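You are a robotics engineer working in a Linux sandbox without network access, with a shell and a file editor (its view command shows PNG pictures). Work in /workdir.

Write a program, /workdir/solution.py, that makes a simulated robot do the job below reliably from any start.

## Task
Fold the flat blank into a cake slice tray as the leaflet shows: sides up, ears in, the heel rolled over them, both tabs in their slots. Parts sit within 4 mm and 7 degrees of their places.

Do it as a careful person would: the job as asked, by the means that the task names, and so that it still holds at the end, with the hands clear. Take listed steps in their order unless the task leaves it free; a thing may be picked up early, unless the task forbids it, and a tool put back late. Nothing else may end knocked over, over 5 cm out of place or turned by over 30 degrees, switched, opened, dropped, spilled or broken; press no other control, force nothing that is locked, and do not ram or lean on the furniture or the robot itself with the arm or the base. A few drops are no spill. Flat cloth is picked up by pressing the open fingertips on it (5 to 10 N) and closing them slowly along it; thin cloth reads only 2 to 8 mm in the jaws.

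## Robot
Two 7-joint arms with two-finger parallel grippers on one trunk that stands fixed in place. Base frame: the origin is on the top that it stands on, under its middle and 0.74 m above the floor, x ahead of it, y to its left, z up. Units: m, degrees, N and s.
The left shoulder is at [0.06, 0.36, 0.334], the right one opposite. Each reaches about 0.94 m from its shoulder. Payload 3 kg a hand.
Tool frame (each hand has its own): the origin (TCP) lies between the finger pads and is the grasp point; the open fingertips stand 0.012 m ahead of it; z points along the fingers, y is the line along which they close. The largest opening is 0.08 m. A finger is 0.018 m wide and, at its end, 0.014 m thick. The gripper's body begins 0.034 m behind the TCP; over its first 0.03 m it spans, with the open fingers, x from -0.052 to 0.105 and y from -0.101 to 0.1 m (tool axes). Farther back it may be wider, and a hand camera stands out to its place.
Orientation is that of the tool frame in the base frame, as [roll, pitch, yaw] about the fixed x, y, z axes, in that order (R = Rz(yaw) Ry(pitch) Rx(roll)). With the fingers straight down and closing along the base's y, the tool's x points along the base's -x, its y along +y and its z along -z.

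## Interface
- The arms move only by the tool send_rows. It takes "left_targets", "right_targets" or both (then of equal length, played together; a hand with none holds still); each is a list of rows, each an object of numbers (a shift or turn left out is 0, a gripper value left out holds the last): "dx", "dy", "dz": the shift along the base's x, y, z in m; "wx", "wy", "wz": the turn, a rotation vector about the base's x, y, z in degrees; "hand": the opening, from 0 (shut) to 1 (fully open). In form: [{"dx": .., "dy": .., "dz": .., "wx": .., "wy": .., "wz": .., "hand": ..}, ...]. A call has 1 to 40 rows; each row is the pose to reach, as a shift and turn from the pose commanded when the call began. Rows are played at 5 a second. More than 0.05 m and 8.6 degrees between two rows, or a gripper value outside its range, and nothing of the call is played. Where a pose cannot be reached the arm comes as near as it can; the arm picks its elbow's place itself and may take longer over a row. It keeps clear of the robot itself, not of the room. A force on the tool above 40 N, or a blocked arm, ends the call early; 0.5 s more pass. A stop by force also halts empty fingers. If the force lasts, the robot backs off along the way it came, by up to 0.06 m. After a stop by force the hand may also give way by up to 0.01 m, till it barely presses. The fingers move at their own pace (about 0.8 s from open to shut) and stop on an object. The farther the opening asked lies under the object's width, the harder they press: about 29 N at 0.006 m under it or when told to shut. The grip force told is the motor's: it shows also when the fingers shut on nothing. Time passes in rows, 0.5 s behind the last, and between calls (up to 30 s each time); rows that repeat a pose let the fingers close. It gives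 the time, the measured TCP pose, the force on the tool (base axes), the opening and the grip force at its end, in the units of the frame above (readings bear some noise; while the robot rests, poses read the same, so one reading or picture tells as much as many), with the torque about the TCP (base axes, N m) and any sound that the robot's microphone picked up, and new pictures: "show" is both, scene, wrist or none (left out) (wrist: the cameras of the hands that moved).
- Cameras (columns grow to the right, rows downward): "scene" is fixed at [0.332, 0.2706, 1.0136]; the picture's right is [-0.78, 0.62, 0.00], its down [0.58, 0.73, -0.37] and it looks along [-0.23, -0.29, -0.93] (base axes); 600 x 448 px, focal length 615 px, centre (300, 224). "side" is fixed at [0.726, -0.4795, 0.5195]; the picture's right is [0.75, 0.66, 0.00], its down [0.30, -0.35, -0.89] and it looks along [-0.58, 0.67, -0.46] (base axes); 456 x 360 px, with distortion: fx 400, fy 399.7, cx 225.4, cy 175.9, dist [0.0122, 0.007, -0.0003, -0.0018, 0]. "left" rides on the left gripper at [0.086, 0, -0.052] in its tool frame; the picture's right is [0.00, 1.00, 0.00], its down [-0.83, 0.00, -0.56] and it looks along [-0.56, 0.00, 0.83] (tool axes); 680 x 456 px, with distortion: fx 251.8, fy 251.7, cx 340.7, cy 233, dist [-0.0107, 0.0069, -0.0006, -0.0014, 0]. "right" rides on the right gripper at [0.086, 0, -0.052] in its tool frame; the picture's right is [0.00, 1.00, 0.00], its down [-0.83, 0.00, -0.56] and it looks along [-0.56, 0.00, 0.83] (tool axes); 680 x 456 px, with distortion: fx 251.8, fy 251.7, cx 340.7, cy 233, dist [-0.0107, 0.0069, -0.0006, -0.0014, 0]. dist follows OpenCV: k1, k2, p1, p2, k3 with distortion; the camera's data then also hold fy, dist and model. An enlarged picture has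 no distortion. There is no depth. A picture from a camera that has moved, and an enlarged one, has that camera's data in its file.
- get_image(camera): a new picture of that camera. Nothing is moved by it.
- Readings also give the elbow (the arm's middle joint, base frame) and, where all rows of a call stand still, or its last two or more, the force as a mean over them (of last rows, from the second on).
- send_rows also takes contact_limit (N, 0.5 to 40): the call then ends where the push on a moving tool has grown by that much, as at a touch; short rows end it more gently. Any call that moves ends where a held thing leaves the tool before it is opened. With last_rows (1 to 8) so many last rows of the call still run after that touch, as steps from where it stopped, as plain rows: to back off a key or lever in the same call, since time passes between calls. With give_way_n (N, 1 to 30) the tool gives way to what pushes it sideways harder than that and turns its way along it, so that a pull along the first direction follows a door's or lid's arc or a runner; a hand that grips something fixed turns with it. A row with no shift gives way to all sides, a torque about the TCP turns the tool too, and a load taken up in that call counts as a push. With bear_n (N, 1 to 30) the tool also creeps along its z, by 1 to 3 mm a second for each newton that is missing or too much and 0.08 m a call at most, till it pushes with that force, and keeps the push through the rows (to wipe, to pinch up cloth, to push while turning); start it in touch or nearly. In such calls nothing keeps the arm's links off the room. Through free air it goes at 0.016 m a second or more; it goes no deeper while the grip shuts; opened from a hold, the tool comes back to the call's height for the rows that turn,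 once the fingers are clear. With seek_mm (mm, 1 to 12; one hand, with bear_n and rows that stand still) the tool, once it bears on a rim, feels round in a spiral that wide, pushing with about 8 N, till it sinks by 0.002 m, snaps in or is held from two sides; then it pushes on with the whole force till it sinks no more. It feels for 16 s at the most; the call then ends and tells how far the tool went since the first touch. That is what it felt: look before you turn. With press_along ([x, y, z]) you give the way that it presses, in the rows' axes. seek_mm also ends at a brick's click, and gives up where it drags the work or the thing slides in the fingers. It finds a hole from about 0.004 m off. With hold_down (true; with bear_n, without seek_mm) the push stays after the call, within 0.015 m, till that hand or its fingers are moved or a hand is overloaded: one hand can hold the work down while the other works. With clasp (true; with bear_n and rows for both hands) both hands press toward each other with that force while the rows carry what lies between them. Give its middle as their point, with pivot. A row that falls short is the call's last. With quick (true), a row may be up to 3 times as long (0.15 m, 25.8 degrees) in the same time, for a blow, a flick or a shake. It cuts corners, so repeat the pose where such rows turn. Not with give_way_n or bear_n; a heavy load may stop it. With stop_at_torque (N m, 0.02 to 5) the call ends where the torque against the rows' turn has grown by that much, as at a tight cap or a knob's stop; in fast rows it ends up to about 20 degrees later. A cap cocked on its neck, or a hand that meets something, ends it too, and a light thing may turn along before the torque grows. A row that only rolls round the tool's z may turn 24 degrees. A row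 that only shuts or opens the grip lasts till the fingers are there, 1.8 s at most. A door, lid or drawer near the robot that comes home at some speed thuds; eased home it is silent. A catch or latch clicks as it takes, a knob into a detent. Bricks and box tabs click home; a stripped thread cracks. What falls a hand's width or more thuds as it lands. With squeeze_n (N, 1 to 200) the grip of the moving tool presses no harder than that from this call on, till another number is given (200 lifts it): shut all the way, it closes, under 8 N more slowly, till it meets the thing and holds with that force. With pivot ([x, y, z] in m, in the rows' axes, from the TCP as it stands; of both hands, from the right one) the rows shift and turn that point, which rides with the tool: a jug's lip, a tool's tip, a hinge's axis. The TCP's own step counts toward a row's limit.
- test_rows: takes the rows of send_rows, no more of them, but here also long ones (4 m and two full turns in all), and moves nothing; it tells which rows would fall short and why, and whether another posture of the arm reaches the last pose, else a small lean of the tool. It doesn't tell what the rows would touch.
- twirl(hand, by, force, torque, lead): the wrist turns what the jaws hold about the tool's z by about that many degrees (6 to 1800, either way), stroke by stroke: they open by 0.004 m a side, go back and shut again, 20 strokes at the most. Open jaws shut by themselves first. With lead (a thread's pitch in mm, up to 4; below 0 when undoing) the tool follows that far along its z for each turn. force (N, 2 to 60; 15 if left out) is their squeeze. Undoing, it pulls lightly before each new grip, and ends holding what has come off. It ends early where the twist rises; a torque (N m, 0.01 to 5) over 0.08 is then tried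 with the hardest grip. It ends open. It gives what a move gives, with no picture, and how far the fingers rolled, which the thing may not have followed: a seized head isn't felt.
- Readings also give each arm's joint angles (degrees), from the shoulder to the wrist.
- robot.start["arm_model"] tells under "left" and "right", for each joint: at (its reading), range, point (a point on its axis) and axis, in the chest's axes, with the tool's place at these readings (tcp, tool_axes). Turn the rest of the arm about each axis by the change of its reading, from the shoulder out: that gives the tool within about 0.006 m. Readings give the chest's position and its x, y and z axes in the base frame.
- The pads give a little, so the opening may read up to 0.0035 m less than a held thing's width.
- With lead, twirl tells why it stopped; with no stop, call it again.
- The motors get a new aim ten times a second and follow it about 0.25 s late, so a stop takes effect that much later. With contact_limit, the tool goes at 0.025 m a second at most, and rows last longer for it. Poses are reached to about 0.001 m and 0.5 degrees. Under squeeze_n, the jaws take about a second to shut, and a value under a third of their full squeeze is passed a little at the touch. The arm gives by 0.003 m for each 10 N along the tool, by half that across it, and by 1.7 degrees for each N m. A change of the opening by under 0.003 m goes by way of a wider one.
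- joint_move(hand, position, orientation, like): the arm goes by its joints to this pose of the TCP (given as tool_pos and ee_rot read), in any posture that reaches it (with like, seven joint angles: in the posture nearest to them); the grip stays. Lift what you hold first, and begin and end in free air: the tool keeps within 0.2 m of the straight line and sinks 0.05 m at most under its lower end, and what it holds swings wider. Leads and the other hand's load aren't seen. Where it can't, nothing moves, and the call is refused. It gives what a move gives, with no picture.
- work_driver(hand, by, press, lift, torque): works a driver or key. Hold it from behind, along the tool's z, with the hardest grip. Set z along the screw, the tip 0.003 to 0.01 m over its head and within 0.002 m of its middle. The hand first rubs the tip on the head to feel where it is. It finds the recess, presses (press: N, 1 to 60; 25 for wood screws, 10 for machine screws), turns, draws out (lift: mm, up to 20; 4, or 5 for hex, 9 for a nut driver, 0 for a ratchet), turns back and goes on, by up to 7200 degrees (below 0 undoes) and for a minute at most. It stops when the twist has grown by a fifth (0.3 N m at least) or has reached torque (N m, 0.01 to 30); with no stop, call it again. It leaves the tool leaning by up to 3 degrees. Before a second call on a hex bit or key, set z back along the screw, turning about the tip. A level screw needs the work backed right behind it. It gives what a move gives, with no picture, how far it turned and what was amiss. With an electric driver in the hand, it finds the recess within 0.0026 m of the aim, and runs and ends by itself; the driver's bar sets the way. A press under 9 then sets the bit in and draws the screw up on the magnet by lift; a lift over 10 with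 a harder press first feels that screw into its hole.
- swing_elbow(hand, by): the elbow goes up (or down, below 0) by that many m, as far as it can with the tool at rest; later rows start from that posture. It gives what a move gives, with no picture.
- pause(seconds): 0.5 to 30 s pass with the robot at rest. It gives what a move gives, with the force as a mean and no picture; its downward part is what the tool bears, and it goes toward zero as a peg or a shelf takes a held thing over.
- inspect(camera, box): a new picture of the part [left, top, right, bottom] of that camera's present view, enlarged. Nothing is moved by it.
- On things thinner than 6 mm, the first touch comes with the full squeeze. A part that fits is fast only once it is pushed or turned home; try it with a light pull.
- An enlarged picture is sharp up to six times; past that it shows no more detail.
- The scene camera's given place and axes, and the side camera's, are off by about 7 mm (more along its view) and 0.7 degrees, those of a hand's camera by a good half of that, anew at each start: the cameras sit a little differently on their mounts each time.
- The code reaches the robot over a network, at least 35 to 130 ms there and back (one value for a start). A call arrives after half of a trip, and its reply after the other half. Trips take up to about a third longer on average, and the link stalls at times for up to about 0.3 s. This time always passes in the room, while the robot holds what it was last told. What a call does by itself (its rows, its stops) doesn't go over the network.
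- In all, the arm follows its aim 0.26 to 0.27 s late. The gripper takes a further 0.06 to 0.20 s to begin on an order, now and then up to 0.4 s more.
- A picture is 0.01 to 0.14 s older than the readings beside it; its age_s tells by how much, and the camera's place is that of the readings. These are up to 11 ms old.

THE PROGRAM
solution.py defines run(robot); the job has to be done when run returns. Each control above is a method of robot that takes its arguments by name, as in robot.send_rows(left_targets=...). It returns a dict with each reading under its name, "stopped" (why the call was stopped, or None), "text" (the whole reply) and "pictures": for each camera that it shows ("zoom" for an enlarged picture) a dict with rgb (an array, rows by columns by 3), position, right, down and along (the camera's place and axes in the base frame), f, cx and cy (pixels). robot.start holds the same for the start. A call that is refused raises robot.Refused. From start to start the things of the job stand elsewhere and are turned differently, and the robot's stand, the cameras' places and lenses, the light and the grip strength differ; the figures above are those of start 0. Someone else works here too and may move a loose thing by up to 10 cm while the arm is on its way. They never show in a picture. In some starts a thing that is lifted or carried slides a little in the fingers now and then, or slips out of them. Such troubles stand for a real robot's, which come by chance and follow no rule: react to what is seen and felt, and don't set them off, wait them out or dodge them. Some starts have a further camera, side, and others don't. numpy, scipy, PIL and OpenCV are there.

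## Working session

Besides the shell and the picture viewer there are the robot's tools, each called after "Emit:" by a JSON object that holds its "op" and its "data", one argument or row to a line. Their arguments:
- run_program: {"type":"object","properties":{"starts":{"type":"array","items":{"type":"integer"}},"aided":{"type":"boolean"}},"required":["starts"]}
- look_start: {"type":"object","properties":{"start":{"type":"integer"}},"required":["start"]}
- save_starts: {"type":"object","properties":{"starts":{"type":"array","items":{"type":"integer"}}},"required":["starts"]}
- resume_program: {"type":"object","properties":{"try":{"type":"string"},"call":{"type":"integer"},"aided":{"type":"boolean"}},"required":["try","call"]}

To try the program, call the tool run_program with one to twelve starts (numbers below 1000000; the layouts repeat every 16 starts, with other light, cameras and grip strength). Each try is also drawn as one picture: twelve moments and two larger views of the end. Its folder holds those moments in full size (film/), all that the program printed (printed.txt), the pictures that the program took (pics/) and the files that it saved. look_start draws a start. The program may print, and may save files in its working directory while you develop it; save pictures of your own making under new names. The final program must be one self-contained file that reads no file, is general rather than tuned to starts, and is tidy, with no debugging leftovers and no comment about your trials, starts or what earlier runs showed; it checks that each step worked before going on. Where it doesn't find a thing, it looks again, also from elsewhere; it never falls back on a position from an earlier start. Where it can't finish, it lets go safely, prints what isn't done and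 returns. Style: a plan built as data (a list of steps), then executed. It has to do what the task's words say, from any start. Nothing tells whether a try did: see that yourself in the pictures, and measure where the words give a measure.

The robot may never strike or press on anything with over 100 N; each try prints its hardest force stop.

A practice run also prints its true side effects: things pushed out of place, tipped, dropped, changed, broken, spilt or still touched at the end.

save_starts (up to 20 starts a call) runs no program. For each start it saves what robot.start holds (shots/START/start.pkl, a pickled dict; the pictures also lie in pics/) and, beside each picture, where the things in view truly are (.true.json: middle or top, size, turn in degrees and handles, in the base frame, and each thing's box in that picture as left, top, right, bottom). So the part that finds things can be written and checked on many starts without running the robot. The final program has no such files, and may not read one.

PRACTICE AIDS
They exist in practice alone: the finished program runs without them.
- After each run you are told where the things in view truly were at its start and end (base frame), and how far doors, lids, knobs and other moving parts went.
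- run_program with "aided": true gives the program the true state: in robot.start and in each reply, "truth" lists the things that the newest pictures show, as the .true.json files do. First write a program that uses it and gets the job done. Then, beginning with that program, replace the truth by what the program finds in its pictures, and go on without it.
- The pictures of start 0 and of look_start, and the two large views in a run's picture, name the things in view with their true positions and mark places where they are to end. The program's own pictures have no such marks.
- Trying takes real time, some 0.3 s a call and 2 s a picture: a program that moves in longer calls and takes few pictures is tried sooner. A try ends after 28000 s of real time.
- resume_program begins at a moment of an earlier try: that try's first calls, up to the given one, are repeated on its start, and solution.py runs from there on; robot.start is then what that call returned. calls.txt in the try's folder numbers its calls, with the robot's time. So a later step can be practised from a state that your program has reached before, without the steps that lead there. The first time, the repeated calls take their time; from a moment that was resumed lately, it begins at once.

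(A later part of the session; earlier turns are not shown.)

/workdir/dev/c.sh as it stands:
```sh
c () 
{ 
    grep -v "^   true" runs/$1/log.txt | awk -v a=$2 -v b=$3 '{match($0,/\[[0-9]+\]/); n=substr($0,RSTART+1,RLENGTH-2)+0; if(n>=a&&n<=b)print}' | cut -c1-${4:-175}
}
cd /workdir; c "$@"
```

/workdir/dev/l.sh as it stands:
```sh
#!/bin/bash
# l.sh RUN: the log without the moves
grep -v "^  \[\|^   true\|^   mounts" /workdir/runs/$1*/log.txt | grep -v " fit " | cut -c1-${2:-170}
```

Emit:
{"op": "run_program", "data": {
  "starts": [114,126,101,113,115,125,134,107,108,128,127,130],
  "aided": true
}}

```text
start 114: the program ran to its end; ended at 1486 s after 743 calls; force stops 1, the hardest at 41 N; side effects: none; picture: runs/075_start114/film.png
truly, at the start (base frame, m): cake slice blank middle [0.086, -0.157, 0.001], turned -87.0 degrees; leaflet middle [0.376, -0.102, 0.133], turned -85.0 degrees
truly, at the end (base frame, m): cake slice blank middle [0.258, -0.315, 0.001], turned -149.0 degrees; cake slice blank inner wall middle [0.19, -0.202, 0.045], turned to 60.6 degrees (shut 90.0, open 0.0); cake slice blank right ear middle [0.167, -0.264, 0.037], turned to 79.2 degrees (shut 107.0, open 0.0); cake slice blank left ear middle [0.257, -0.21, 0.037], turned to 78.2 degrees (shut 107.0, open 0.0); cake slice blank wall top middle [0.183, -0.19, 0.019], turned to 47.4 degrees (shut 90.0, open 0.0); cake slice blank right side middle [0.224, -0.342, 0.027], turned to 60.1 degrees (shut 90.0, open 0.0); cake slice blank left side middle [0.299, -0.298, 0.027], turned to 59.0 degrees (shut 90.0, open 0.0); cake slice blank heel wall middle [0.198, -0.215, 0.009], turned to 15.5 degrees (shut 90.0, open 0.0); leaflet middle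 [0.376, -0.102, 0.133], turned -85.0 degrees; letter y block middle [0.05, -0.59, 0.012], turned 93.0 degrees; letter e block middle [0.06, -0.66, 0.012], turned -80.0 degrees; letter k block middle [-0.03, -0.58, 0.012], turned -82.0 degrees; letter b block middle [-0.02, -0.65, 0.012], turned -96.0 degrees
truly, parts that move: cake slice blank left side turns from 90 (shut) to 0 (open) degrees: -0 at the start, -0 to 118.3 on the way, 59 at the end; cake slice blank right side turns from 90 (shut) to 0 (open) degrees: -0 at the start, -0 to 120.4 on the way, 60.1 at the end; cake slice blank left ear turns from 107 (shut) to 0 (open) degrees: -0 at the start, -0 to 109.6 on the way, 78.2 at the end; cake slice blank heel wall turns from 90 (shut) to 0 (open) degrees: -0 at the start, -0.1 to 90.6 on the way, 15.5 at the end; cake slice blank right ear turns from 107 (shut) to 0 (open) degrees: -0 at the start, -0 to 109.8 on the way, 79.2 at the end; cake slice blank wall top turns from 90 (shut) to 0 (open) degrees: -0 at the start, -0.1 to 91.8 on the way, 47.4 at the end; cake slice blank inner wall turns from 90 (shut) to 0 (open) degrees: -0 at the start, -0 to 110 on the way, 60.6 at the end
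[467] press the tabs into their slots: the left hand stopped in row 4 (left hand): the force on the tool passed its limit at 41 N (the readings are from after the stop); the commanded pose is now the measured one
[526] press the tabs into their slots: the inner wall does not lie against the heel wall (gap 0.0000 m)
[578] raise the heel wall: the sides are not between the fingers (gap 0.032 m)
[616] raise the heel wall: the heel wall has not come up
[653] raise the heel wall: the heel wall has not come up
[691] raise the heel wall: the heel wall has not come up
[739] raise the heel wall: the sides are not between the fingers (gap 0.029 m)
[743] not done: raise the heel wall; roll the heel over the ears; press the tabs into their slots; take the hands off; see that the tray holds; put the arms away

start 126: the program ran to its end; ended at 606 s after 329 calls; force stops 0; side effects: none; picture: runs/075_start126/film.png
truly, at the start (base frame, m): cake slice blank middle [0.076, -0.194, 0.001], turned 124.0 degrees; leaflet middle [0.409, 0.026, 0.133], turned -81.0 degrees; cake slice blank inner wall middle [0.225, -0.092, 0.001], turned to -0.0 degrees (shut 90.0, open 0.0); cake slice blank wall top middle [0.2, -0.109, 0.001], turned to -0.0 degrees (shut 90.0, open 0.0); cake slice blank heel wall middle [0.174, -0.127, 0.001], turned to -0.0 degrees (shut 90.0, open 0.0); cake slice blank left ear middle [0.208, -0.213, 0.001], turned to -0.0 degrees (shut 107.0, open 0.0); cake slice blank right ear middle [0.106, -0.063, 0.001], turned to -0.0 degrees (shut 107.0, open 0.0); cake slice blank left side middle [0.1, -0.247, 0.001], turned to -0.0 degrees (shut 90.0, open 0.0)
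truly, at the end (base frame, m): cake slice blank middle [0.279, -0.21, 0.001], turned -162.0 degrees
truly, parts that move: cake slice blank inner wall turns from 90 (shut) to 0 (open) degrees: -0 at the start, -0 to 106.5 on the way, 91.7 at the end; cake slice blank wall top turns from 90 (shut) to 0 (open) degrees: -0 at the start, -0 to 101.8 on the way, 87.5 at the end; cake slice blank heel wall turns from 90 (shut) to 0 (open) degrees: -0 at the start, -0.1 to 91 on the way, 90.2 at the end; cake slice blank left ear turns from 107 (shut) to 0 (open) degrees: -0 at the start, -0 to 113.8 on the way, 106.9 at the end; cake slice blank right ear turns from 107 (shut) to 0 (open) degrees: -0 at the start, -0 to 107.2 on the way, 106.9 at the end; cake slice blank left side turns from 90 (shut) to 0 (open) degrees: -0 at the start, -0 to 119.2 on the way, 87.8 at the end; cake slice blank right side turns from 90 (shut) to 0 (open) degrees: -0 at the start, -0 to 115.7 on the way, 87.4 at the end
[329] the tray is folded

start 101: the program ran to its end; ended at 600 s after 307 calls; force stops 0; side effects: none; picture: runs/075_start101/film.png
truly, at the start (base frame, m): cake slice blank middle [0.139, 0.013, 0.001], turned 2.0 degrees; leaflet middle [0.41, -0.127, 0.133], turned -103.0 degrees; cake slice blank right side middle [0.196, 0.025, 0.001], turned to -0.0 degrees (shut 90.0, open 0.0); cake slice blank right ear middle [0.232, -0.082, 0.001], turned to -0.0 degrees (shut 107.0, open 0.0)
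truly, at the end (base frame, m): cake slice blank middle [0.28, 0.21, 0.001], turned -18.0 degrees
truly, parts that move: cake slice blank right side turns from 90 (shut) to 0 (open) degrees: -0 at the start, -0 to 116.8 on the way, 86.7 at the end; cake slice blank right ear turns from 107 (shut) to 0 (open) degrees: -0 at the start, -0 to 107.1 on the way, 106.9 at the end; cake slice blank heel wall turns from 90 (shut) to 0 (open) degrees: -0 at the start, -0.2 to 91.1 on the way, 90.4 at the end; cake slice blank wall top turns from 90 (shut) to 0 (open) degrees: -0 at the start, -0 to 103.4 on the way, 87.3 at the end; cake slice blank left side turns from 90 (shut) to 0 (open) degrees: -0 at the start, -0 to 117.9 on the way, 87.5 at the end; cake slice blank inner wall turns from 90 (shut) to 0 (open) degrees: -0 at the start, -0 to 106.7 on the way, 92 at the end; cake slice blank left ear turns from 107 (shut) to 0 (open) degrees: -0 at the start, -0 to 107.4 on the way, 107 at the end
[307] the tray is folded

start 113: the program ran to its end; ended at 558 s after 292 calls; force stops 0; side effects: none; picture: runs/075_start113/film.png
truly, at the start (base frame, m): cake slice blank middle [0.17, -0.008, 0.001], turned 9.0 degrees; leaflet middle [0.437, 0.021, 0.133], turned -75.0 degrees; cake slice blank right side middle [0.226, 0.011, 0.001], turned to -0.0 degrees (shut 90.0, open 0.0); cake slice blank right ear middle [0.275, -0.091, 0.001], turned to -0.0 degrees (shut 107.0, open 0.0)
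truly, at the end (base frame, m): cake slice blank middle [0.279, -0.207, 0.001], turned -160.0 degrees
truly, parts that move: cake slice blank right side turns from 90 (shut) to 0 (open) degrees: -0 at the start, -0 to 117.3 on the way, 86.8 at the end; cake slice blank right ear turns from 107 (shut) to 0 (open) degrees: -0 at the start, -0 to 107 on the way, 106.9 at the end; cake slice blank left side turns from 90 (shut) to 0 (open) degrees: -0 at the start, -0 to 118.7 on the way, 88.5 at the end; cake slice blank heel wall turns from 90 (shut) to 0 (open) degrees: -0 at the start, -0.1 to 90.9 on the way, 90.4 at the end; cake slice blank left ear turns from 107 (shut) to 0 (open) degrees: -0 at the start, -0 to 119.6 on the way, 107 at the end; cake slice blank wall top turns from 90 (shut) to 0 (open) degrees: -0 at the start, -0 to 103 on the way, 87.6 at the end; cake slice blank inner wall turns from 90 (shut) to 0 (open) degrees: -0 at the start, -0 to 105.7 on the way, 91.7 at the end
[292] the tray is folded

start 115: the program ran to its end; ended at 575 s after 267 calls; force stops 0; side effects: none; picture: runs/075_start115/film.png
truly, at the start (base frame, m): cake slice blank middle [0.17, -0.032, 0.001], turned 68.0 degrees; leaflet middle [0.505, 0.01, 0.133], turned -89.0 degrees; leaflet middle [0.489, -0.81, 0.133], turned -90.0 degrees
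truly, at the end (base frame, m): cake slice blank middle [0.311, 0.13, 0.001], turned 9.0 degrees
truly, parts that move: cake slice blank inner wall turns from 90 (shut) to 0 (open) degrees: -0 at the start, -0.1 to 105.6 on the way, 91.8 at the end; cake slice blank wall top turns from 90 (shut) to 0 (open) degrees: -0 at the start, -0 to 103 on the way, 87.5 at the end; cake slice blank right ear turns from 107 (shut) to 0 (open) degrees: -0 at the start, -0 to 107.1 on the way, 106.9 at the end; cake slice blank heel wall turns from 90 (shut) to 0 (open) degrees: -0 at the start, -0.1 to 91 on the way, 90.3 at the end; cake slice blank left ear turns from 107 (shut) to 0 (open) degrees: -0 at the start, -0 to 107.2 on the way, 106.9 at the end; cake slice blank right side turns from 90 (shut) to 0 (open) degrees: -0 at the start, -0 to 118.2 on the way, 87.3 at the end; cake slice blank left side turns from 90 (shut) to 0 (open) degrees: -0 at the start, -0 to 118.7 on the way, 87.6 at the end
[267] the tray is folded

start 125: the program ran to its end; ended at 519 s after 269 calls; force stops 0; side effects: none; picture: runs/075_start125/film.png
truly, at the start (base frame, m): cake slice blank middle [0.249, -0.129, 0.001], turned 172.0 degrees; leaflet middle [0.484, -0.117, 0.133], turned -89.0 degrees; cake slice blank left ear middle [0.352, -0.044, 0.001], turned to -0.0 degrees (shut 107.0, open 0.0); cake slice blank inner wall middle [0.275, 0.05, 0.001], turned to -0.0 degrees (shut 90.0, open 0.0); cake slice blank wall top middle [0.27, 0.02, 0.001], turned to -0.0 degrees (shut 90.0, open 0.0); leaflet middle [0.489, -0.81, 0.133], turned -90.0 degrees; cake slice blank heel wall middle [0.266, -0.012, 0.001], turned to -0.0 degrees (shut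 90.0, open 0.0); cake slice blank left side middle [0.304, -0.147, 0.001], turned to -0.0 degrees (shut 90.0, open 0.0)
truly, at the end (base frame, m): cake slice blank middle [0.367, 0.141, 0.001], turned -40.0 degrees
truly, parts that move: cake slice blank left ear turns from 107 (shut) to 0 (open) degrees: -0 at the start, -0 to 107.2 on the way, 106.9 at the end; cake slice blank inner wall turns from 90 (shut) to 0 (open) degrees: -0 at the start, -0 to 99.2 on the way, 91.9 at the end; cake slice blank wall top turns from 90 (shut) to 0 (open) degrees: -0 at the start, -0 to 103.1 on the way, 87.3 at the end; cake slice blank heel wall turns from 90 (shut) to 0 (open) degrees: -0 at the start, -0.1 to 90.8 on the way, 90.2 at the end; cake slice blank left side turns from 90 (shut) to 0 (open) degrees: -0 at the start, -0 to 115.4 on the way, 87.8 at the end; cake slice blank right side turns from 90 (shut) to 0 (open) degrees: -0 at the start, -0 to 120.3 on the way, 87.8 at the end; cake slice blank right ear turns from 107 (shut) to 0 (open) degrees: -0 at the start, -0 to 130.3 on the way, 106.9 at the end
[269] the tray is folded

start 134: the program ran to its end; ended at 518 s after 267 calls; force stops 0; side effects: none; picture: runs/075_start134/film.png
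truly, at the start (base frame, m): cake slice blank middle [0.174, 0.033, 0.001], turned -9.0 degrees; leaflet middle [0.513, 0.047, 0.133], turned -90.0 degrees
truly, at the end (base frame, m): cake slice blank middle [0.369, -0.183, 0.001], turned -152.0 degrees
truly, parts that move: cake slice blank heel wall turns from 90 (shut) to 0 (open) degrees: -0 at the start, -0.2 to 90.9 on the way, 90.2 at the end; cake slice blank right side turns from 90 (shut) to 0 (open) degrees: -0 at the start, -0 to 119.5 on the way, 87.4 at the end; cake slice blank right ear turns from 107 (shut) to 0 (open) degrees: -0 at the start, -0 to 107.1 on the way, 106.9 at the end; cake slice blank wall top turns from 90 (shut) to 0 (open) degrees: -0 at the start, -0 to 105 on the way, 87.5 at the end; cake slice blank left side turns from 90 (shut) to 0 (open) degrees: -0 at the start, -0 to 120.1 on the way, 88.3 at the end; cake slice blank left ear turns from 107 (shut) to 0 (open) degrees: -0 at the start, -0 to 107.5 on the way, 106.9 at the end; cake slice blank inner wall turns from 90 (shut) to 0 (open) degrees: -0 at the start, -0 to 105.3 on the way, 91.7 at the end
[267] the tray is folded

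start 107: the program ran to its end; ended at 541 s after 260 calls; force stops 0; side effects: none; picture: runs/075_start107/film.png
truly, at the start (base frame, m): cake slice blank middle [0.197, 0.027, 0.001], turned -52.0 degrees; leaflet middle [0.476, -0.068, 0.133], turned -90.0 degrees
truly, at the end (base frame, m): cake slice blank middle [0.292, 0.17, 0.001], turned -6.0 degrees
truly, parts that move: cake slice blank heel wall turns from 90 (shut) to 0 (open) degrees: -0 at the start, -0.1 to 90.7 on the way, 90 at the end; cake slice blank left ear turns from 107 (shut) to 0 (open) degrees: -0 at the start, -0 to 107.1 on the way, 106.9 at the end; cake slice blank left side turns from 90 (shut) to 0 (open) degrees: -0 at the start, -0 to 117.3 on the way, 88 at the end; cake slice blank wall top turns from 90 (shut) to 0 (open) degrees: -0 at the start, -0 to 103.4 on the way, 87.8 at the end; cake slice blank right side turns from 90 (shut) to 0 (open) degrees: -0 at the start, -0 to 118.1 on the way, 89.4 at the end; cake slice blank inner wall turns from 90 (shut) to 0 (open) degrees: -0 at the start, -0 to 99.4 on the way, 91.5 at the end; cake slice blank right ear turns from 107 (shut) to 0 (open) degrees: -0 at the start, -0 to 135.7 on the way, 107 at the end
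[260] the tray is folded

start 108: the program ran to its end; ended at 537 s after 270 calls; force stops 0; side effects: none; picture: runs/075_start108/film.png
truly, at the start (base frame, m): cake slice blank middle [0.219, 0.007, 0.001], turned -60.0 degrees; leaflet middle [0.525, -0.004, 0.133], turned -90.0 degrees; cake slice blank right side middle [0.257, -0.038, 0.001], turned to -0.0 degrees (shut 90.0, open 0.0); cake slice blank right ear middle [0.179, -0.12, 0.001], turned to -0.0 degrees (shut 107.0, open 0.0); cake slice blank left side middle [0.2, 0.062, 0.001], turned to -0.0 degrees (shut 90.0, open 0.0); cake slice blank heel wall middle [0.117, -0.051, 0.001], turned to -0.0 degrees (shut 90.0, open 0.0); cake slice blank wall top middle [0.089, -0.067, 0.001], turned to -0.0 degrees (shut 90.0, open 0.0)
truly, at the end (base frame, m): cake slice blank middle [0.402, 0.205, 0.001], turned -21.0 degrees
truly, parts that move: cake slice blank right side turns from 90 (shut) to 0 (open) degrees: -0 at the start, -0 to 118.1 on the way, 87.7 at the end; cake slice blank right ear turns from 107 (shut) to 0 (open) degrees: -0 at the start, -0 to 127.5 on the way, 106.9 at the end; cake slice blank left side turns from 90 (shut) to 0 (open) degrees: -0 at the start, -0 to 117.9 on the way, 87.4 at the end; cake slice blank heel wall turns from 90 (shut) to 0 (open) degrees: -0 at the start, -0.1 to 90.6 on the way, 90.2 at the end; cake slice blank wall top turns from 90 (shut) to 0 (open) degrees: -0 at the start, -0 to 102.8 on the way, 87.5 at the end; cake slice blank left ear turns from 107 (shut) to 0 (open) degrees: -0 at the start, -0 to 107 on the way, 106.9 at the end; cake slice blank inner wall turns from 90 (shut) to 0 (open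) degrees: -0 at the start, -0 to 106.7 on the way, 91.8 at the end
[270] the tray is folded

start 128: the program ran to its end; ended at 542 s after 261 calls; force stops 1, the hardest at 40 N; side effects: none; picture: runs/075_start128/film.png
truly, at the start (base frame, m): cake slice blank middle [0.193, 0.028, 0.001], turned -153.0 degrees; letter k block middle [0.23, 0.48, 0.012], turned 98.0 degrees
truly, at the end (base frame, m): cake slice blank middle [0.26, 0.205, 0.001], turned -18.0 degrees
truly, parts that move: cake slice blank left ear turns from 107 (shut) to 0 (open) degrees: -0 at the start, -0 to 107.3 on the way, 106.9 at the end; cake slice blank left side turns from 90 (shut) to 0 (open) degrees: -0 at the start, -0 to 117.3 on the way, 86.6 at the end; cake slice blank heel wall turns from 90 (shut) to 0 (open) degrees: -0 at the start, -0 to 91.3 on the way, 90.5 at the end; cake slice blank wall top turns from 90 (shut) to 0 (open) degrees: -0 at the start, -0 to 102.6 on the way, 87.1 at the end; cake slice blank inner wall turns from 90 (shut) to 0 (open) degrees: -0 at the start, -0 to 107.2 on the way, 92.2 at the end; cake slice blank right side turns from 90 (shut) to 0 (open) degrees: -0 at the start, -0 to 119.2 on the way, 87.6 at the end; cake slice blank right ear turns from 107 (shut) to 0 (open) degrees: -0 at the start, -0 to 107.8 on the way, 107 at the end
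[261] the tray is folded

start 127: the program ran to its end; ended at 933 s after 448 calls; force stops 1, the hardest at 48 N; side effects: none; picture: runs/075_start127/film.png
truly, at the start (base frame, m): cake slice blank middle [0.191, 0.053, 0.001], turned -26.0 degrees; letter k block middle [0.23, 0.48, 0.012], turned 98.0 degrees
truly, at the end (base frame, m): cake slice blank middle [0.257, -0.188, 0.001], turned -155.0 degrees; cake slice blank inner wall middle [0.201, -0.065, 0.056], turned to 24.7 degrees (shut 90.0, open 0.0); cake slice blank left ear middle [0.268, -0.084, 0.037], turned to 80.2 degrees (shut 107.0, open 0.0); cake slice blank right ear middle [0.171, -0.128, 0.037], turned to 78.3 degrees (shut 107.0, open 0.0); cake slice blank wall top middle [0.198, -0.058, 0.027], turned to 59.6 degrees (shut 90.0, open 0.0); cake slice blank right side middle [0.22, -0.212, 0.027], turned to 58.8 degrees (shut 90.0, open 0.0); cake slice blank left side middle [0.299, -0.175, 0.027], turned to 58.4 degrees (shut 90.0, open 0.0); cake slice blank heel wall middle [0.209, -0.083, 0.013], turned to 23.0 degrees (shut 90.0, open 0.0); leaflet middle [-0.172, 0.027, 0.133], turned 87.0 degrees
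truly, parts that move: cake slice blank heel wall turns from 90 (shut) to 0 (open) degrees: -0 at the start, -0.1 to 90.7 on the way, 23 at the end; cake slice blank left side turns from 90 (shut) to 0 (open) degrees: -0 at the start, -0 to 117.6 on the way, 58.4 at the end; cake slice blank right side turns from 90 (shut) to 0 (open) degrees: -0 at the start, -0 to 118.6 on the way, 58.8 at the end; cake slice blank wall top turns from 90 (shut) to 0 (open) degrees: -0 at the start, -0 to 102.3 on the way, 59.6 at the end; cake slice blank left ear turns from 107 (shut) to 0 (open) degrees: -0 at the start, -0 to 107 on the way, 80.2 at the end; cake slice blank right ear turns from 107 (shut) to 0 (open) degrees: -0 at the start, -0 to 107.9 on the way, 78.3 at the end; cake slice blank inner wall turns from 90 (shut) to 0 (open) degrees: -0 at the start, -0 to 110.6 on the way, 24.7 at the end
[275] press the tabs into their slots: the left hand stopped in row 5 (left hand): the force on the tool passed its limit at 48 N (the readings are from after the stop); the commanded pose is now the measured one
[314] raise the heel wall: the sides are not between the fingers (gap 0.029 m)
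[350] raise the heel wall: the heel wall has not come up
[383] raise the heel wall: the sides are not between the fingers (gap 0.030 m)
[414] raise the heel wall: the sides are not between the fingers (gap 0.033 m)
[444] raise the heel wall: the sides are not between the fingers (gap 0.035 m)
[448] not done: raise the heel wall; roll the heel over the ears; press the tabs into their slots; take the hands off; see that the tray holds; put the arms away

start 130: the program ran to its end; ended at 959 s after 488 calls; force stops 0; side effects: none; picture: runs/075_start130/film.png
truly, at the start (base frame, m): cake slice blank middle [0.086, -0.157, 0.001], turned -87.0 degrees; leaflet middle [0.376, -0.102, 0.133], turned -85.0 degrees
truly, at the end (base frame, m): cake slice blank middle [0.241, 0.245, 0.001], turned -60.0 degrees
truly, parts that move: cake slice blank left side turns from 90 (shut) to 0 (open) degrees: -0 at the start, -0 to 117.5 on the way, 86.8 at the end; cake slice blank right side turns from 90 (shut) to 0 (open) degrees: -0 at the start, -0 to 119.7 on the way, 87.7 at the end; cake slice blank left ear turns from 107 (shut) to 0 (open) degrees: -0 at the start, -0 to 107.2 on the way, 106.9 at the end; cake slice blank heel wall turns from 90 (shut) to 0 (open) degrees: -0 at the start, -0.1 to 91.3 on the way, 90.4 at the end; cake slice blank right ear turns from 107 (shut) to 0 (open) degrees: -0 at the start, -0 to 107.5 on the way, 107 at the end; cake slice blank wall top turns from 90 (shut) to 0 (open) degrees: -0 at the start, -0 to 103.4 on the way, 87.3 at the end; cake slice blank inner wall turns from 90 (shut) to 0 (open) degrees: -0 at the start, -0.1 to 102.4 on the way, 92 at the end
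[488] the tray is folded
```

```bash
cd /workdir; tar czf dev/keep/src_075.tgz src; dev/l.sh 075_start127 170 | head -60; dev/c.sh 075_start127 228 282 200| awk '!/ fit /||!s[$1]++'
```

```text
== [0] find the blank and the leaflet t 12
[3] leaflet [-0.092  0.029] -179 score 0.61
[3] find_card [ 0.156 -0.026 64.   ] score 0.93
[3] find_card [ 0.156 -0.026 64.   ] score 0.93
== [3] measure the blank and the cameras t 30
[5] find_card [ 0.154 -0.028 64.   ] score 0.71
[21] find_card [ 0.156 -0.03  64.667] score 0.97
[23] leaflet [-0.081  0.023] 177 score 0.77
== [23] fold the left side up t 150
[25] leaflet [-0.081  0.023] 179 score 0.74
[25] setup L of 1: None t 157
[25] setup L of 30133: ease 18 merit 10 [ 0.21  -0.168] 70 tip left -90 way 7 [[-29, 20, 85, 160, -49, 26, -26], [65, 17, -29, 155, -141, -13, 19]] t 427
[25] setup L of 1: None t 427
[25] leg right way 16/20 steps 11/11 to [ 0.21  -0.168] 70 q [36, 16, 28, 148, 6, 22, 65]
[36] setup L of 1: ease 17 merit 9 [ 0.206 -0.164] 68 tip left -90 way 7 [[-30, 19, 86, 161, -49, 26, -28], [66, 17, -29, 155, -141, -13, 22]] t 474
== [86] fold the right side up t 614
[88] leaflet [-0.081  0.018] 177 score 0.53
[88] setup R of 1: ease 18 merit 13 [ 0.209 -0.165] 68 tip left -90 way 7 [[6, 20, 43, 139, -29, 29, -20], [72, 16, -28, 157, -142, -12, 30]] t 616
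== [132] turn the left ear in t 739
[134] leaflet [-0.081  0.018] 177 score 0.55
[134] setup ears of 1: None t 742
[134] setup ears of 30133: ease 10 merit 0 [ 0.205 -0.066] 60 tip left -90 way 1 [[2, -2, 45, 165, 6, 17, -78], [111, 14, -54, 150, -152, -24, 62]] t 778
[134] setup ears of 1: None t 778
[134] leg left way 0/9 steps 7/7 to [ 0.205 -0.066] 60 q [8, 7, 45, 155, -15, 21, -44]
[149] setup ears of 1: ease 10 merit -8 [ 0.205 -0.065] 60 tip left -90 way 1 [[19, -2, 28, 165, 3, 17, -76], [110, 14, -54, 150, -152, -24, 61]] t 846
== [177] turn the right ear in t 929
== [187] raise the heel wall t 961
[189] leaflet [-0.081  0.018] 177 score 0.58
[189] setup heel of 1: None t 966
[189] setup heel of 30133: ease 10 merit 1 [ 0.23  -0.132] -70 tip right 90 way 0 [[72, 14, -74, 156, -143, -24, 35], [62, 1, 9, 149, 0, 30, -89]] t 1005
[189] setup heel of 1: None t 1005
[199] setup heel of 1: None t 1068
[200] setup heel of 1: ease 11 merit -2 [ 0.229 -0.133] -70 tip right 90 way 0 [[73, 14, -74, 157, -143, -24, 35], [-19, 43, 87, 144, -60, 52, -48]] t 1075
== [254] roll the heel over the ears t 1208
== [256] press the tabs into their slots t 1219
press the tabs into their slots: the left hand stopped in row 5 (left hand): the force on the tool passed its limit at 48 N (the readings are from after the stop); the co
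== [284] raise the heel wall t 1258
[286] leaflet [-0.081  0.023] 179 score 0.67
[286] setup heel of 1: ease 10 merit 1 [ 0.224 -0.118] -69 tip right 90 way 0 [[76, 15, -73, 156, -143, -24, 37], [-22, 52, 89, 146, -66, 59, -42]] t 1263
[286] setup heel of 30133: ease 10 merit 1 [ 0.224 -0.118] -69 tip right 90 way 0 [[76, 15, -73, 156, -143, -24, 37], [-22, 52, 89, 146, -66, 59, -42]] t 1306
[286] setup heel of 1: ease 10 merit 1 [ 0.224 -0.118] -69 tip right 90 way 0 [[76, 15, -73, 156, -143, -24, 37], [-22, 52, 89, 146, -66, 59, -42]] t 1306
raise the heel wall: the sides are not between the fingers (gap 0.029 m)
== [320] raise the heel wall t 1381
[322] leaflet [-0.081  0.023] 179 score 0.70
[322] setup heel of 1: ease 8 merit -1 [ 0.223 -0.116] -68 tip right 90 way 0 [[78, 16, -75, 156, -139, -25, 33], [-23, 52, 90, 146, -66, 59, -41]] t 1384
[322] setup heel of 30133: ease 8 merit -1 [ 0.223 -0.116] -68 tip right 90 way 0 [[78, 16, -75, 156, -139, -25, 33], [-23, 52, 90, 146, -66, 59, -41]] t 1394
[322] setup heel of 1: ease 8 merit -1 [ 0.223 -0.116] -68 tip right 90 way 0 [[78, 16, -75, 156, -139, -25, 33], [-23, 52, 90, 146, -66, 59, -41]] t 1394
raise the heel wall: the heel wall has not come up
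== [358] raise the heel wall t 1467
[360] leaflet [-0.081  0.023] 179 score 0.71
[360] setup heel of 1: ease 9 merit -1 [ 0.222 -0.113] -67 tip right 90 way 0 [[63, 11, -56, 153, -156, -22, 52], [-23, 52, 90, 147, -66, 59, -40]] t 1470
[360] setup heel of 30133: ease 9 merit -1 [ 0.222 -0.113] -67 tip right 90 way 0 [[63, 11, -56, 153, -156, -22, 52], [-23, 52, 90, 147, -66, 59, -40]] t 1480
[360] setup heel of 1: ease 9 merit -1 [ 0.222 -0.113] -67 tip right 90 way 0 [[63, 11, -56, 153, -156, -22, 52], [-23, 52, 90, 147, -66, 59, -40]] t 1480
raise the heel wall: the sides are not between the fingers (gap 0.030 m)
== [389] raise the heel wall t 1542
[391] leaflet [-0.081  0.023] 179 score 0.71
[391] setup heel of 1: ease 9 merit 0 [ 0.221 -0.111] -66 tip right 90 way 0 [[63, 11, -56, 153, -155, -23, 52], [-23, 51, 90, 147, -66, 59, -39]] t 1545
[391] setup heel of 30133: ease 9 merit 0 [ 0.221 -0.111] -66 tip right 90 way 0 [[63, 11, -56, 153, -155, -23, 52], [-23, 51, 90, 147, -66, 59, -39]] t 1554
[391] setup heel of 1: ease 9 merit 0 [ 0.221 -0.111] -66 tip right 90 way 0 [[63, 11, -56, 153, -155, -23, 52], [-23, 51, 90, 147, -66, 59, -39]] t 1554
raise the heel wall: the sides are not between the fingers (gap 0.033 m)
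  [228] send r n1 p 164.4 0.6 9.2 F -2.7 -0.3 7.7 g 44.0/0
  [229] send r n1 p 164.6 0.6 9.0 F 0.3 2.1 17.7 g 44.0/1
[231] fit 0.2269 -0.1222 -68.4 moved [-6.339 0.553] 0.5 folds [65 64 89 94 0 0 0] agree 0.73 91 stray 0.00 doubt 0.2 0.3 0.1 | err -0.9 1.6 0.6 true [65 65 87 87 0 0 0]
  [232] send l n4 p -142.3 11.1 74.7 F -0.1 0.4 0.3 g 0.0/22
  [233] send l n3 p -143.7 13.9 8.0 F 0.2 -0.3 -0.3 g 0.0/23
  [234] send l n3 p -142.7 11.9 1.6 F -1.2 0.4 0.3 g 0.0/23
  [235] send l n1 p -142.6 12.0 1.7 F 1.1 0.1 0.5 g 0.0/22
  [236] send l n1 p -142.8 10.9 0.8 F 1.1 0.3 -0.4 g 0.0/22
  [237] send l n6 bear p -137.3 11.4 0.2 F -5.4 0.2 0.7 g 0.0/23
  [238] send l n22 bear p -132.0 11.2 29.3 F -2.9 -0.3 0.7 g 0.0/23
  [239] send l n22 bear p -110.8 10.9 53.7 F -3.0 -0.2 0.1 g 0.0/23
  [240] send l n4 p -121.9 11.0 57.1 F -0.7 0.3 -0.2 g 0.0/23
  [241] send l n4 p -146.7 11.6 49.8 F 0.5 -0.2 0.8 g 0.0/23
[243] fit 0.2265 -0.1224 -69.0 moved [ 0.084 -0.411] -0.6 folds [65 64 89 94 0 12 6] agree 0.39 70 stray 0.00 doubt 0.3 0.5 0.3 | err -0.8 0.3 0.0 true [65 65 87 87 0 13 5]
  [244] send l n4 p -142.7 13.9 6.0 F 0.0 0.3 -0.7 g 0.0/23
  [245] send l n40 p -49.4 -1.0 79.7 F -0.6 0.2 0.2 g 13.7/0
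  [246] send l n23 p -11.4 -0.5 57.5 F -0.6 -0.1 3.2 g 70.4/1
  [247] send r n1 p 171.3 -0.4 17.6 F 0.7 -1.0 0.2 g 44.0/0
  [248] send r n5 p 171.3 0.5 18.1 F -0.2 -0.3 0.5 g 12.5/10
  [249] send r n5 p 171.4 0.6 18.1 F 1.3 0.0 -0.9 g 16.1/1
  [250] send r n1 p 170.6 -0.2 15.6 F 0.5 0.5 1.6 g 16.1/1
  [251] send r n1 p 170.3 0.0 14.1 F -2.1 2.1 10.9 g 15.9/1
  [252] send r n1 p 170.4 -0.2 14.0 F 3.0 2.9 20.5 g 15.9/1
[254] fit 0.2258 -0.1216 -68.1 moved [-1.059 -0.37 ] 0.8 folds [ 88 88 106 106 64 81 19] agree 0.57 77 stray 0.00 doubt 0.2 0.4 0.1 | err -1.0 0.8 0.9 true [ 89 87 105 104 64 84 15]
== [254] roll the heel over the ears t 1208
  [255] send l n1 p -10.7 -0.4 56.3 F -0.8 -1.2 1.2 g 70.2/0
  [256] send l n21 p 7.1 0.1 31.0 F 3.1 -0.9 -0.8 g 16.8/2
== [256] press the tabs into their slots t 1219
  [257] send l n1 p 5.1 0.4 33.1 F 10.3 -1.2 -1.5 g 17.6/5
  [258] send l n12 p -0.8 -0.2 34.7 F 4.0 -0.7 1.5 g 6.6/13
  [259] send l n5 p 0.2 -0.6 34.8 F 2.2 0.4 -0.6 g 30.5/1
  [260] send l n2 p -1.7 -0.1 73.5 F 0.6 0.2 -0.7 g 30.1/0
  [261] send l n1 p 3.2 0.6 72.8 F 0.2 0.2 0.6 g 0.0/21
  [262] send l n1 p 2.4 -0.5 65.1 F 0.9 1.4 2.2 g 0.0/22
  [263] send l n1 p 3.1 -0.3 64.2 F 0.3 1.0 4.0 g 0.0/21
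  [264] send l n1 p 3.1 -0.3 63.9 F 1.4 -0.1 6.3 g 0.0/21
  [265] send l n1 p 3.1 -0.4 63.8 F 0.6 -0.0 7.4 g 0.0/21
  [266] send l n1 p 3.3 -0.4 63.5 F 1.2 -0.2 9.7 g 0.0/21
  [267] send l n1 p 3.9 -0.4 63.0 F 1.3 1.3 11.2 g 0.0/21
  [268] send l n1 p 4.2 -0.3 62.7 F 2.2 2.8 12.8 g 0.0/22
  [269] send l n1 p 4.3 -0.3 62.6 F 2.1 0.4 14.2 g 0.0/22
  [270] send l n1 p 4.3 -0.3 62.3 F 3.8 -0.1 17.4 g 0.0/22
  [271] send l n1 p 3.2 -0.5 63.7 F 2.2 0.2 5.3 g 0.0/21
  [272] send l n1 p 2.4 -0.5 64.4 F -1.6 0.9 1.6 g 0.0/22
  [273] send l n1 p 2.3 -0.5 74.3 F 0.7 -0.6 -1.4 g 0.0/21
  [274] send l n5 p 2.3 -0.7 74.3 F -0.1 -0.4 -0.1 g 40.2/0
  [275] send l n5 p 3.4 -0.3 52.8 F -1.8 1.1 4.5 g 45.5/1 STOP stopped in row 5 (left hand): the force on the tool passed its limit at 48 N (the readings are from after the stop); the commanded pose i
  [276] send l n1 p 3.7 -0.4 54.5 F -0.7 0.6 1.5 g 41.6/0
  [277] send l n4 p 3.2 -0.8 138.7 F 0.2 0.1 -0.5 g 41.5/0
  [278] send r n1 p 171.0 -2.8 15.2 F 0.1 0.5 -0.2 g 16.1/1
  [279] send r n5 p 171.0 -2.8 15.3 F 0.2 -0.5 0.5 g 80.1/0
  [280] send r n1 p 170.8 -2.9 19.7 F 0.6 -0.4 -0.5 g 80.1/0
  [281] send r n2 p 206.7 -2.8 18.8 F 0.1 -1.0 -0.2 g 80.1/0
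  [282] send r n3 p 206.1 -3.8 89.9 F 0.4 0.3 1.0 g 80.1/0
```

```bash
cd /workdir; dev/l.sh 075_start114 170 | sed -n '/turn the left ear/,$p' | head -40; dev/c.sh 075_start114 435 470 200| awk '!/ fit /||!s[$1]++'; grep -n STOP runs/075_start128/log.txt | cut -c1-200
```

```text
== [244] turn the left ear in t 1100
[246] leaflet [ 0.28 -0.11] 4 score 0.80
[246] setup ears of 1: None t 1106
[246] setup ears of 30133: ease 8 merit -3 [0.175 0.07 ] -80 tip right -90 way 1 [[97, 13, -46, 148, -156, -24, 109], [114, 12, -55, 152, -155, -23, -135]] t 1124
[246] setup ears of 1: None t 1124
[246] leg right way 6/9 steps 14/16 to [0.173 0.16 ] -95 q [55, 62, 23, 65, -13, 57, -89]
[270] setup ears of 1: None t 1198
[270] leg right way 3/9 steps 9/9 to [0.175 0.07 ] -80 q [44, 35, 31, 122, -43, 23, -152]
[285] setup ears of 1: ease 6 merit -10 [0.172 0.073] -83 tip right 90 way 0 [[105, 14, -54, 149, -152, -25, 109], [114, 11, -56, 153, -155, -23, 43]] t 1230
[285] leg left way 0/9 steps 2/2 to [0.175 0.07 ] -80 q [48, 18, 25, 136, -16, 28, -177]
[297] setup ears of 1: ease 9 merit -4 [0.175 0.071] -80 tip right -90 way 1 [[97, 14, -46, 148, -156, -24, 109], [114, 11, -56, 153, -155, -23, -135]] t 1265
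== [338] turn the right ear in t 1377
== [346] raise the heel wall t 1402
[348] leaflet [ 0.285 -0.105] 1 score 0.54
[348] setup heel of 1: None t 1405
[348] setup heel of 30133: ease 3 merit -15 [0.174 0.205] 30 tip left -90 way 1 [[49, 16, -45, 145, -154, -26, 11], [22, 28, 63, 130, -38, 43, -8]] t 1422
[365] scout [0.5, 0.6]
[365] setup heel of 30133: ease 4 merit -13 [ 0.225 -0.254] -60 tip right 90 way 0 [[31, 14, -54, 149, -151, -25, 12], [52, 19, 25, 125, -13, 39, -64]] t 1506
[365] setup heel of 1: None t 1506
[365] leg right way 5/9 steps 15/16 to [ 0.19  -0.172] -70 q [48, 24, 27, 135, -47, 27, -74]
[379] find_card [  0.178  -0.125 -69.701] score 0.23
[379] setup heel of 1: None t 1544
[379] leg left way 6/9 steps 11/11 to [ 0.225 -0.254] -60 q [35, 19, 38, 149, -5, 16, -84]
[400] setup heel of 1: ease 10 merit -1 [ 0.217 -0.244] -61 tip right 90 way 0 [[34, 12, -55, 152, -154, -23, 17], [51, 17, 26, 128, -12, 37, -66]] t 1587
== [446] roll the heel over the ears t 1675
== [448] press the tabs into their slots t 1684
press the tabs into their slots: the left hand stopped in row 4 (left hand): the force on the tool passed its limit at 41 N (the readings are from after the stop); the co
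== [477] raise the heel wall t 1721
[479] leaflet [ 0.28  -0.099] 5 score 0.65
[479] setup heel of 1: ease 5 merit -8 [ 0.213 -0.239] -61 tip right 90 way 0 [[35, 12, -55, 152, -155, -23, 18], [52, 16, 26, 129, -12, 37, -65]] t 1723
[479] setup heel of 30133: ease 5 merit -8 [ 0.213 -0.239] -61 tip right 90 way 0 [[35, 12, -55, 152, -155, -23, 18], [52, 16, 26, 129, -12, 37, -65]] t 1728
[489] scout [0.5, 0.6]
[489] setup heel of 1: ease 5 merit -11 [ 0.213 -0.239] -61 tip right 90 way 0 [[35, 12, -55, 152, -155, -23, 18], [52, 16, 26, 129, -12, 37, -65]] t 1750
== [522] roll the heel over the ears t 1822
== [524] press the tabs into their slots t 1830
press the tabs into their slots: the inner wall does not lie against the heel wall (gap 0.0000 m)
== [533] raise the heel wall t 1844
[535] leaflet [ 0.28  -0.099] 5 score 0.66
[535] setup heel of 1: ease 2 merit -17 [ 0.212 -0.235] -62 tip right 90 way 0 [[37, 11, -56, 153, -155, -23, 20], [51, 15, 26, 130, -11, 37, -66]] t 1846
[535] setup heel of 30133: ease 6 merit -7 [ 0.225 -0.254] -60 tip right 90 way 0 [[31, 14, -54, 149, -151, -25, 12], [52, 19, 25, 125, -13, 39, -64]] t 1851
[435] fit 0.2145 -0.2380 -60.9 moved [-0.353 0.299] 0.3 folds [66 65 88 89 0 10 6] agree 0.42 72 stray 0.00 doubt 0.3 0.4 0.2 | err -0.9 1.6 1.1 true [66 65 86 88 0 10 7]
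  [436] send l n4 p -144.9 10.6 6.1 F -0.7 0.4 0.3 g 0.1/30
  [437] send l n40 p -48.4 0.7 78.2 F -0.9 0.7 0.8 g 13.6/0
  [438] send l n23 p -11.2 0.0 58.1 F -0.4 0.2 1.7 g 70.3/0
  [439] send r n1 p 172.6 -2.1 19.2 F 0.8 0.2 0.4 g 44.0/1
  [440] send r n5 p 171.3 -2.2 18.4 F -0.8 -0.1 0.1 g 15.1/10
  [441] send r n5 p 171.5 -2.2 18.8 F 0.3 0.2 -0.4 g 18.3/1
  [442] send r n1 p 171.6 -1.9 16.2 F -0.3 0.1 -0.1 g 18.7/1
  [443] send r n1 p 171.6 -2.0 14.5 F 1.3 1.6 6.2 g 18.4/1
  [444] send r n1 p 171.5 -2.1 14.3 F 0.7 0.9 19.1 g 18.5/1
[446] fit 0.2150 -0.2414 -61.1 moved [ 3.251 -1.226] -0.2 folds [ 88 90 106 106 73 74 18] agree 0.44 49 stray 0.02 doubt 0.3 1.0 0.2 | err -2.1 0.3 -0.1 true [ 88 88 105 105 70 51 43]
== [446] roll the heel over the ears t 1675
  [447] send l n2 p -11.4 0.7 56.8 F -0.4 0.6 2.0 g 70.3/0
  [448] send l n21 p 6.9 -0.0 30.6 F 3.3 0.6 0.2 g 16.1/1
== [448] press the tabs into their slots t 1684
  [449] send l n1 p 5.1 0.0 33.1 F 7.9 0.8 -2.4 g 16.5/4
  [450] send l n12 p 1.7 0.1 35.0 F 6.3 -1.4 1.4 g 6.2/35
  [451] send l n5 p 2.5 0.5 35.4 F 2.1 0.1 0.3 g 30.3/1
  [452] send l n2 p -2.0 -0.3 73.5 F -0.9 -0.4 0.0 g 30.2/0
  [453] send l n1 p 2.7 -0.0 72.0 F 0.0 -0.6 -0.5 g 0.0/31
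  [454] send l n1 p 3.2 0.1 64.1 F -1.0 0.2 0.9 g 0.0/31
  [455] send l n1 p 3.7 0.1 63.7 F -0.0 0.1 2.0 g 0.0/31
  [456] send l n1 p 4.2 0.2 63.2 F 0.1 -0.5 6.8 g 0.0/32
  [457] send l n1 p 4.7 0.2 63.0 F 0.1 0.8 7.3 g 0.0/31
  [458] send l n1 p 4.7 0.2 62.9 F -0.1 0.9 7.7 g 0.0/32
  [459] send l n1 p 5.3 0.3 62.7 F 0.6 0.4 10.6 g 0.0/31
  [460] send l n1 p 5.7 0.2 62.4 F 1.2 0.5 13.1 g 0.0/31
  [461] send l n1 p 5.8 0.3 62.3 F 1.0 0.4 13.3 g 0.0/32
  [462] send l n1 p 6.0 0.2 62.2 F 2.2 -0.5 14.8 g 0.0/31
  [463] send l n1 p 4.7 0.0 62.8 F 0.1 0.5 6.7 g 0.0/31
  [464] send l n1 p 3.8 -0.1 63.3 F -0.2 -1.0 3.0 g 0.0/31
  [465] send l n1 p 3.4 -0.1 72.7 F -0.1 0.0 -0.9 g 0.0/31
  [466] send l n5 p 3.5 -0.1 72.9 F -0.2 -0.4 1.1 g 39.8/0
  [467] send l n4 p 5.0 0.1 52.1 F -1.8 -0.0 5.4 g 44.8/1 STOP stopped in row 4 (left hand): the force on the tool passed its limit at 41 N (the readings are from after the stop); the commanded pose i
  [468] send l n1 p 4.5 -0.1 52.6 F -1.7 0.7 3.5 g 41.9/1
  [469] send l n1 p 4.3 0.2 54.3 F 0.4 -0.8 0.4 g 42.0/0
  [470] send l n4 p 5.1 -0.2 139.4 F -0.2 -0.4 0.0 g 42.0/0
234:  [208] send r n1 p -142.7 12.2 0.2 F -0.2 0.0 0.2 g 0.0/0 STOP stopped in row 1 (right hand): the force on the tool passed its limit at 40 N (the readings are from after the stop); the commanded 
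```

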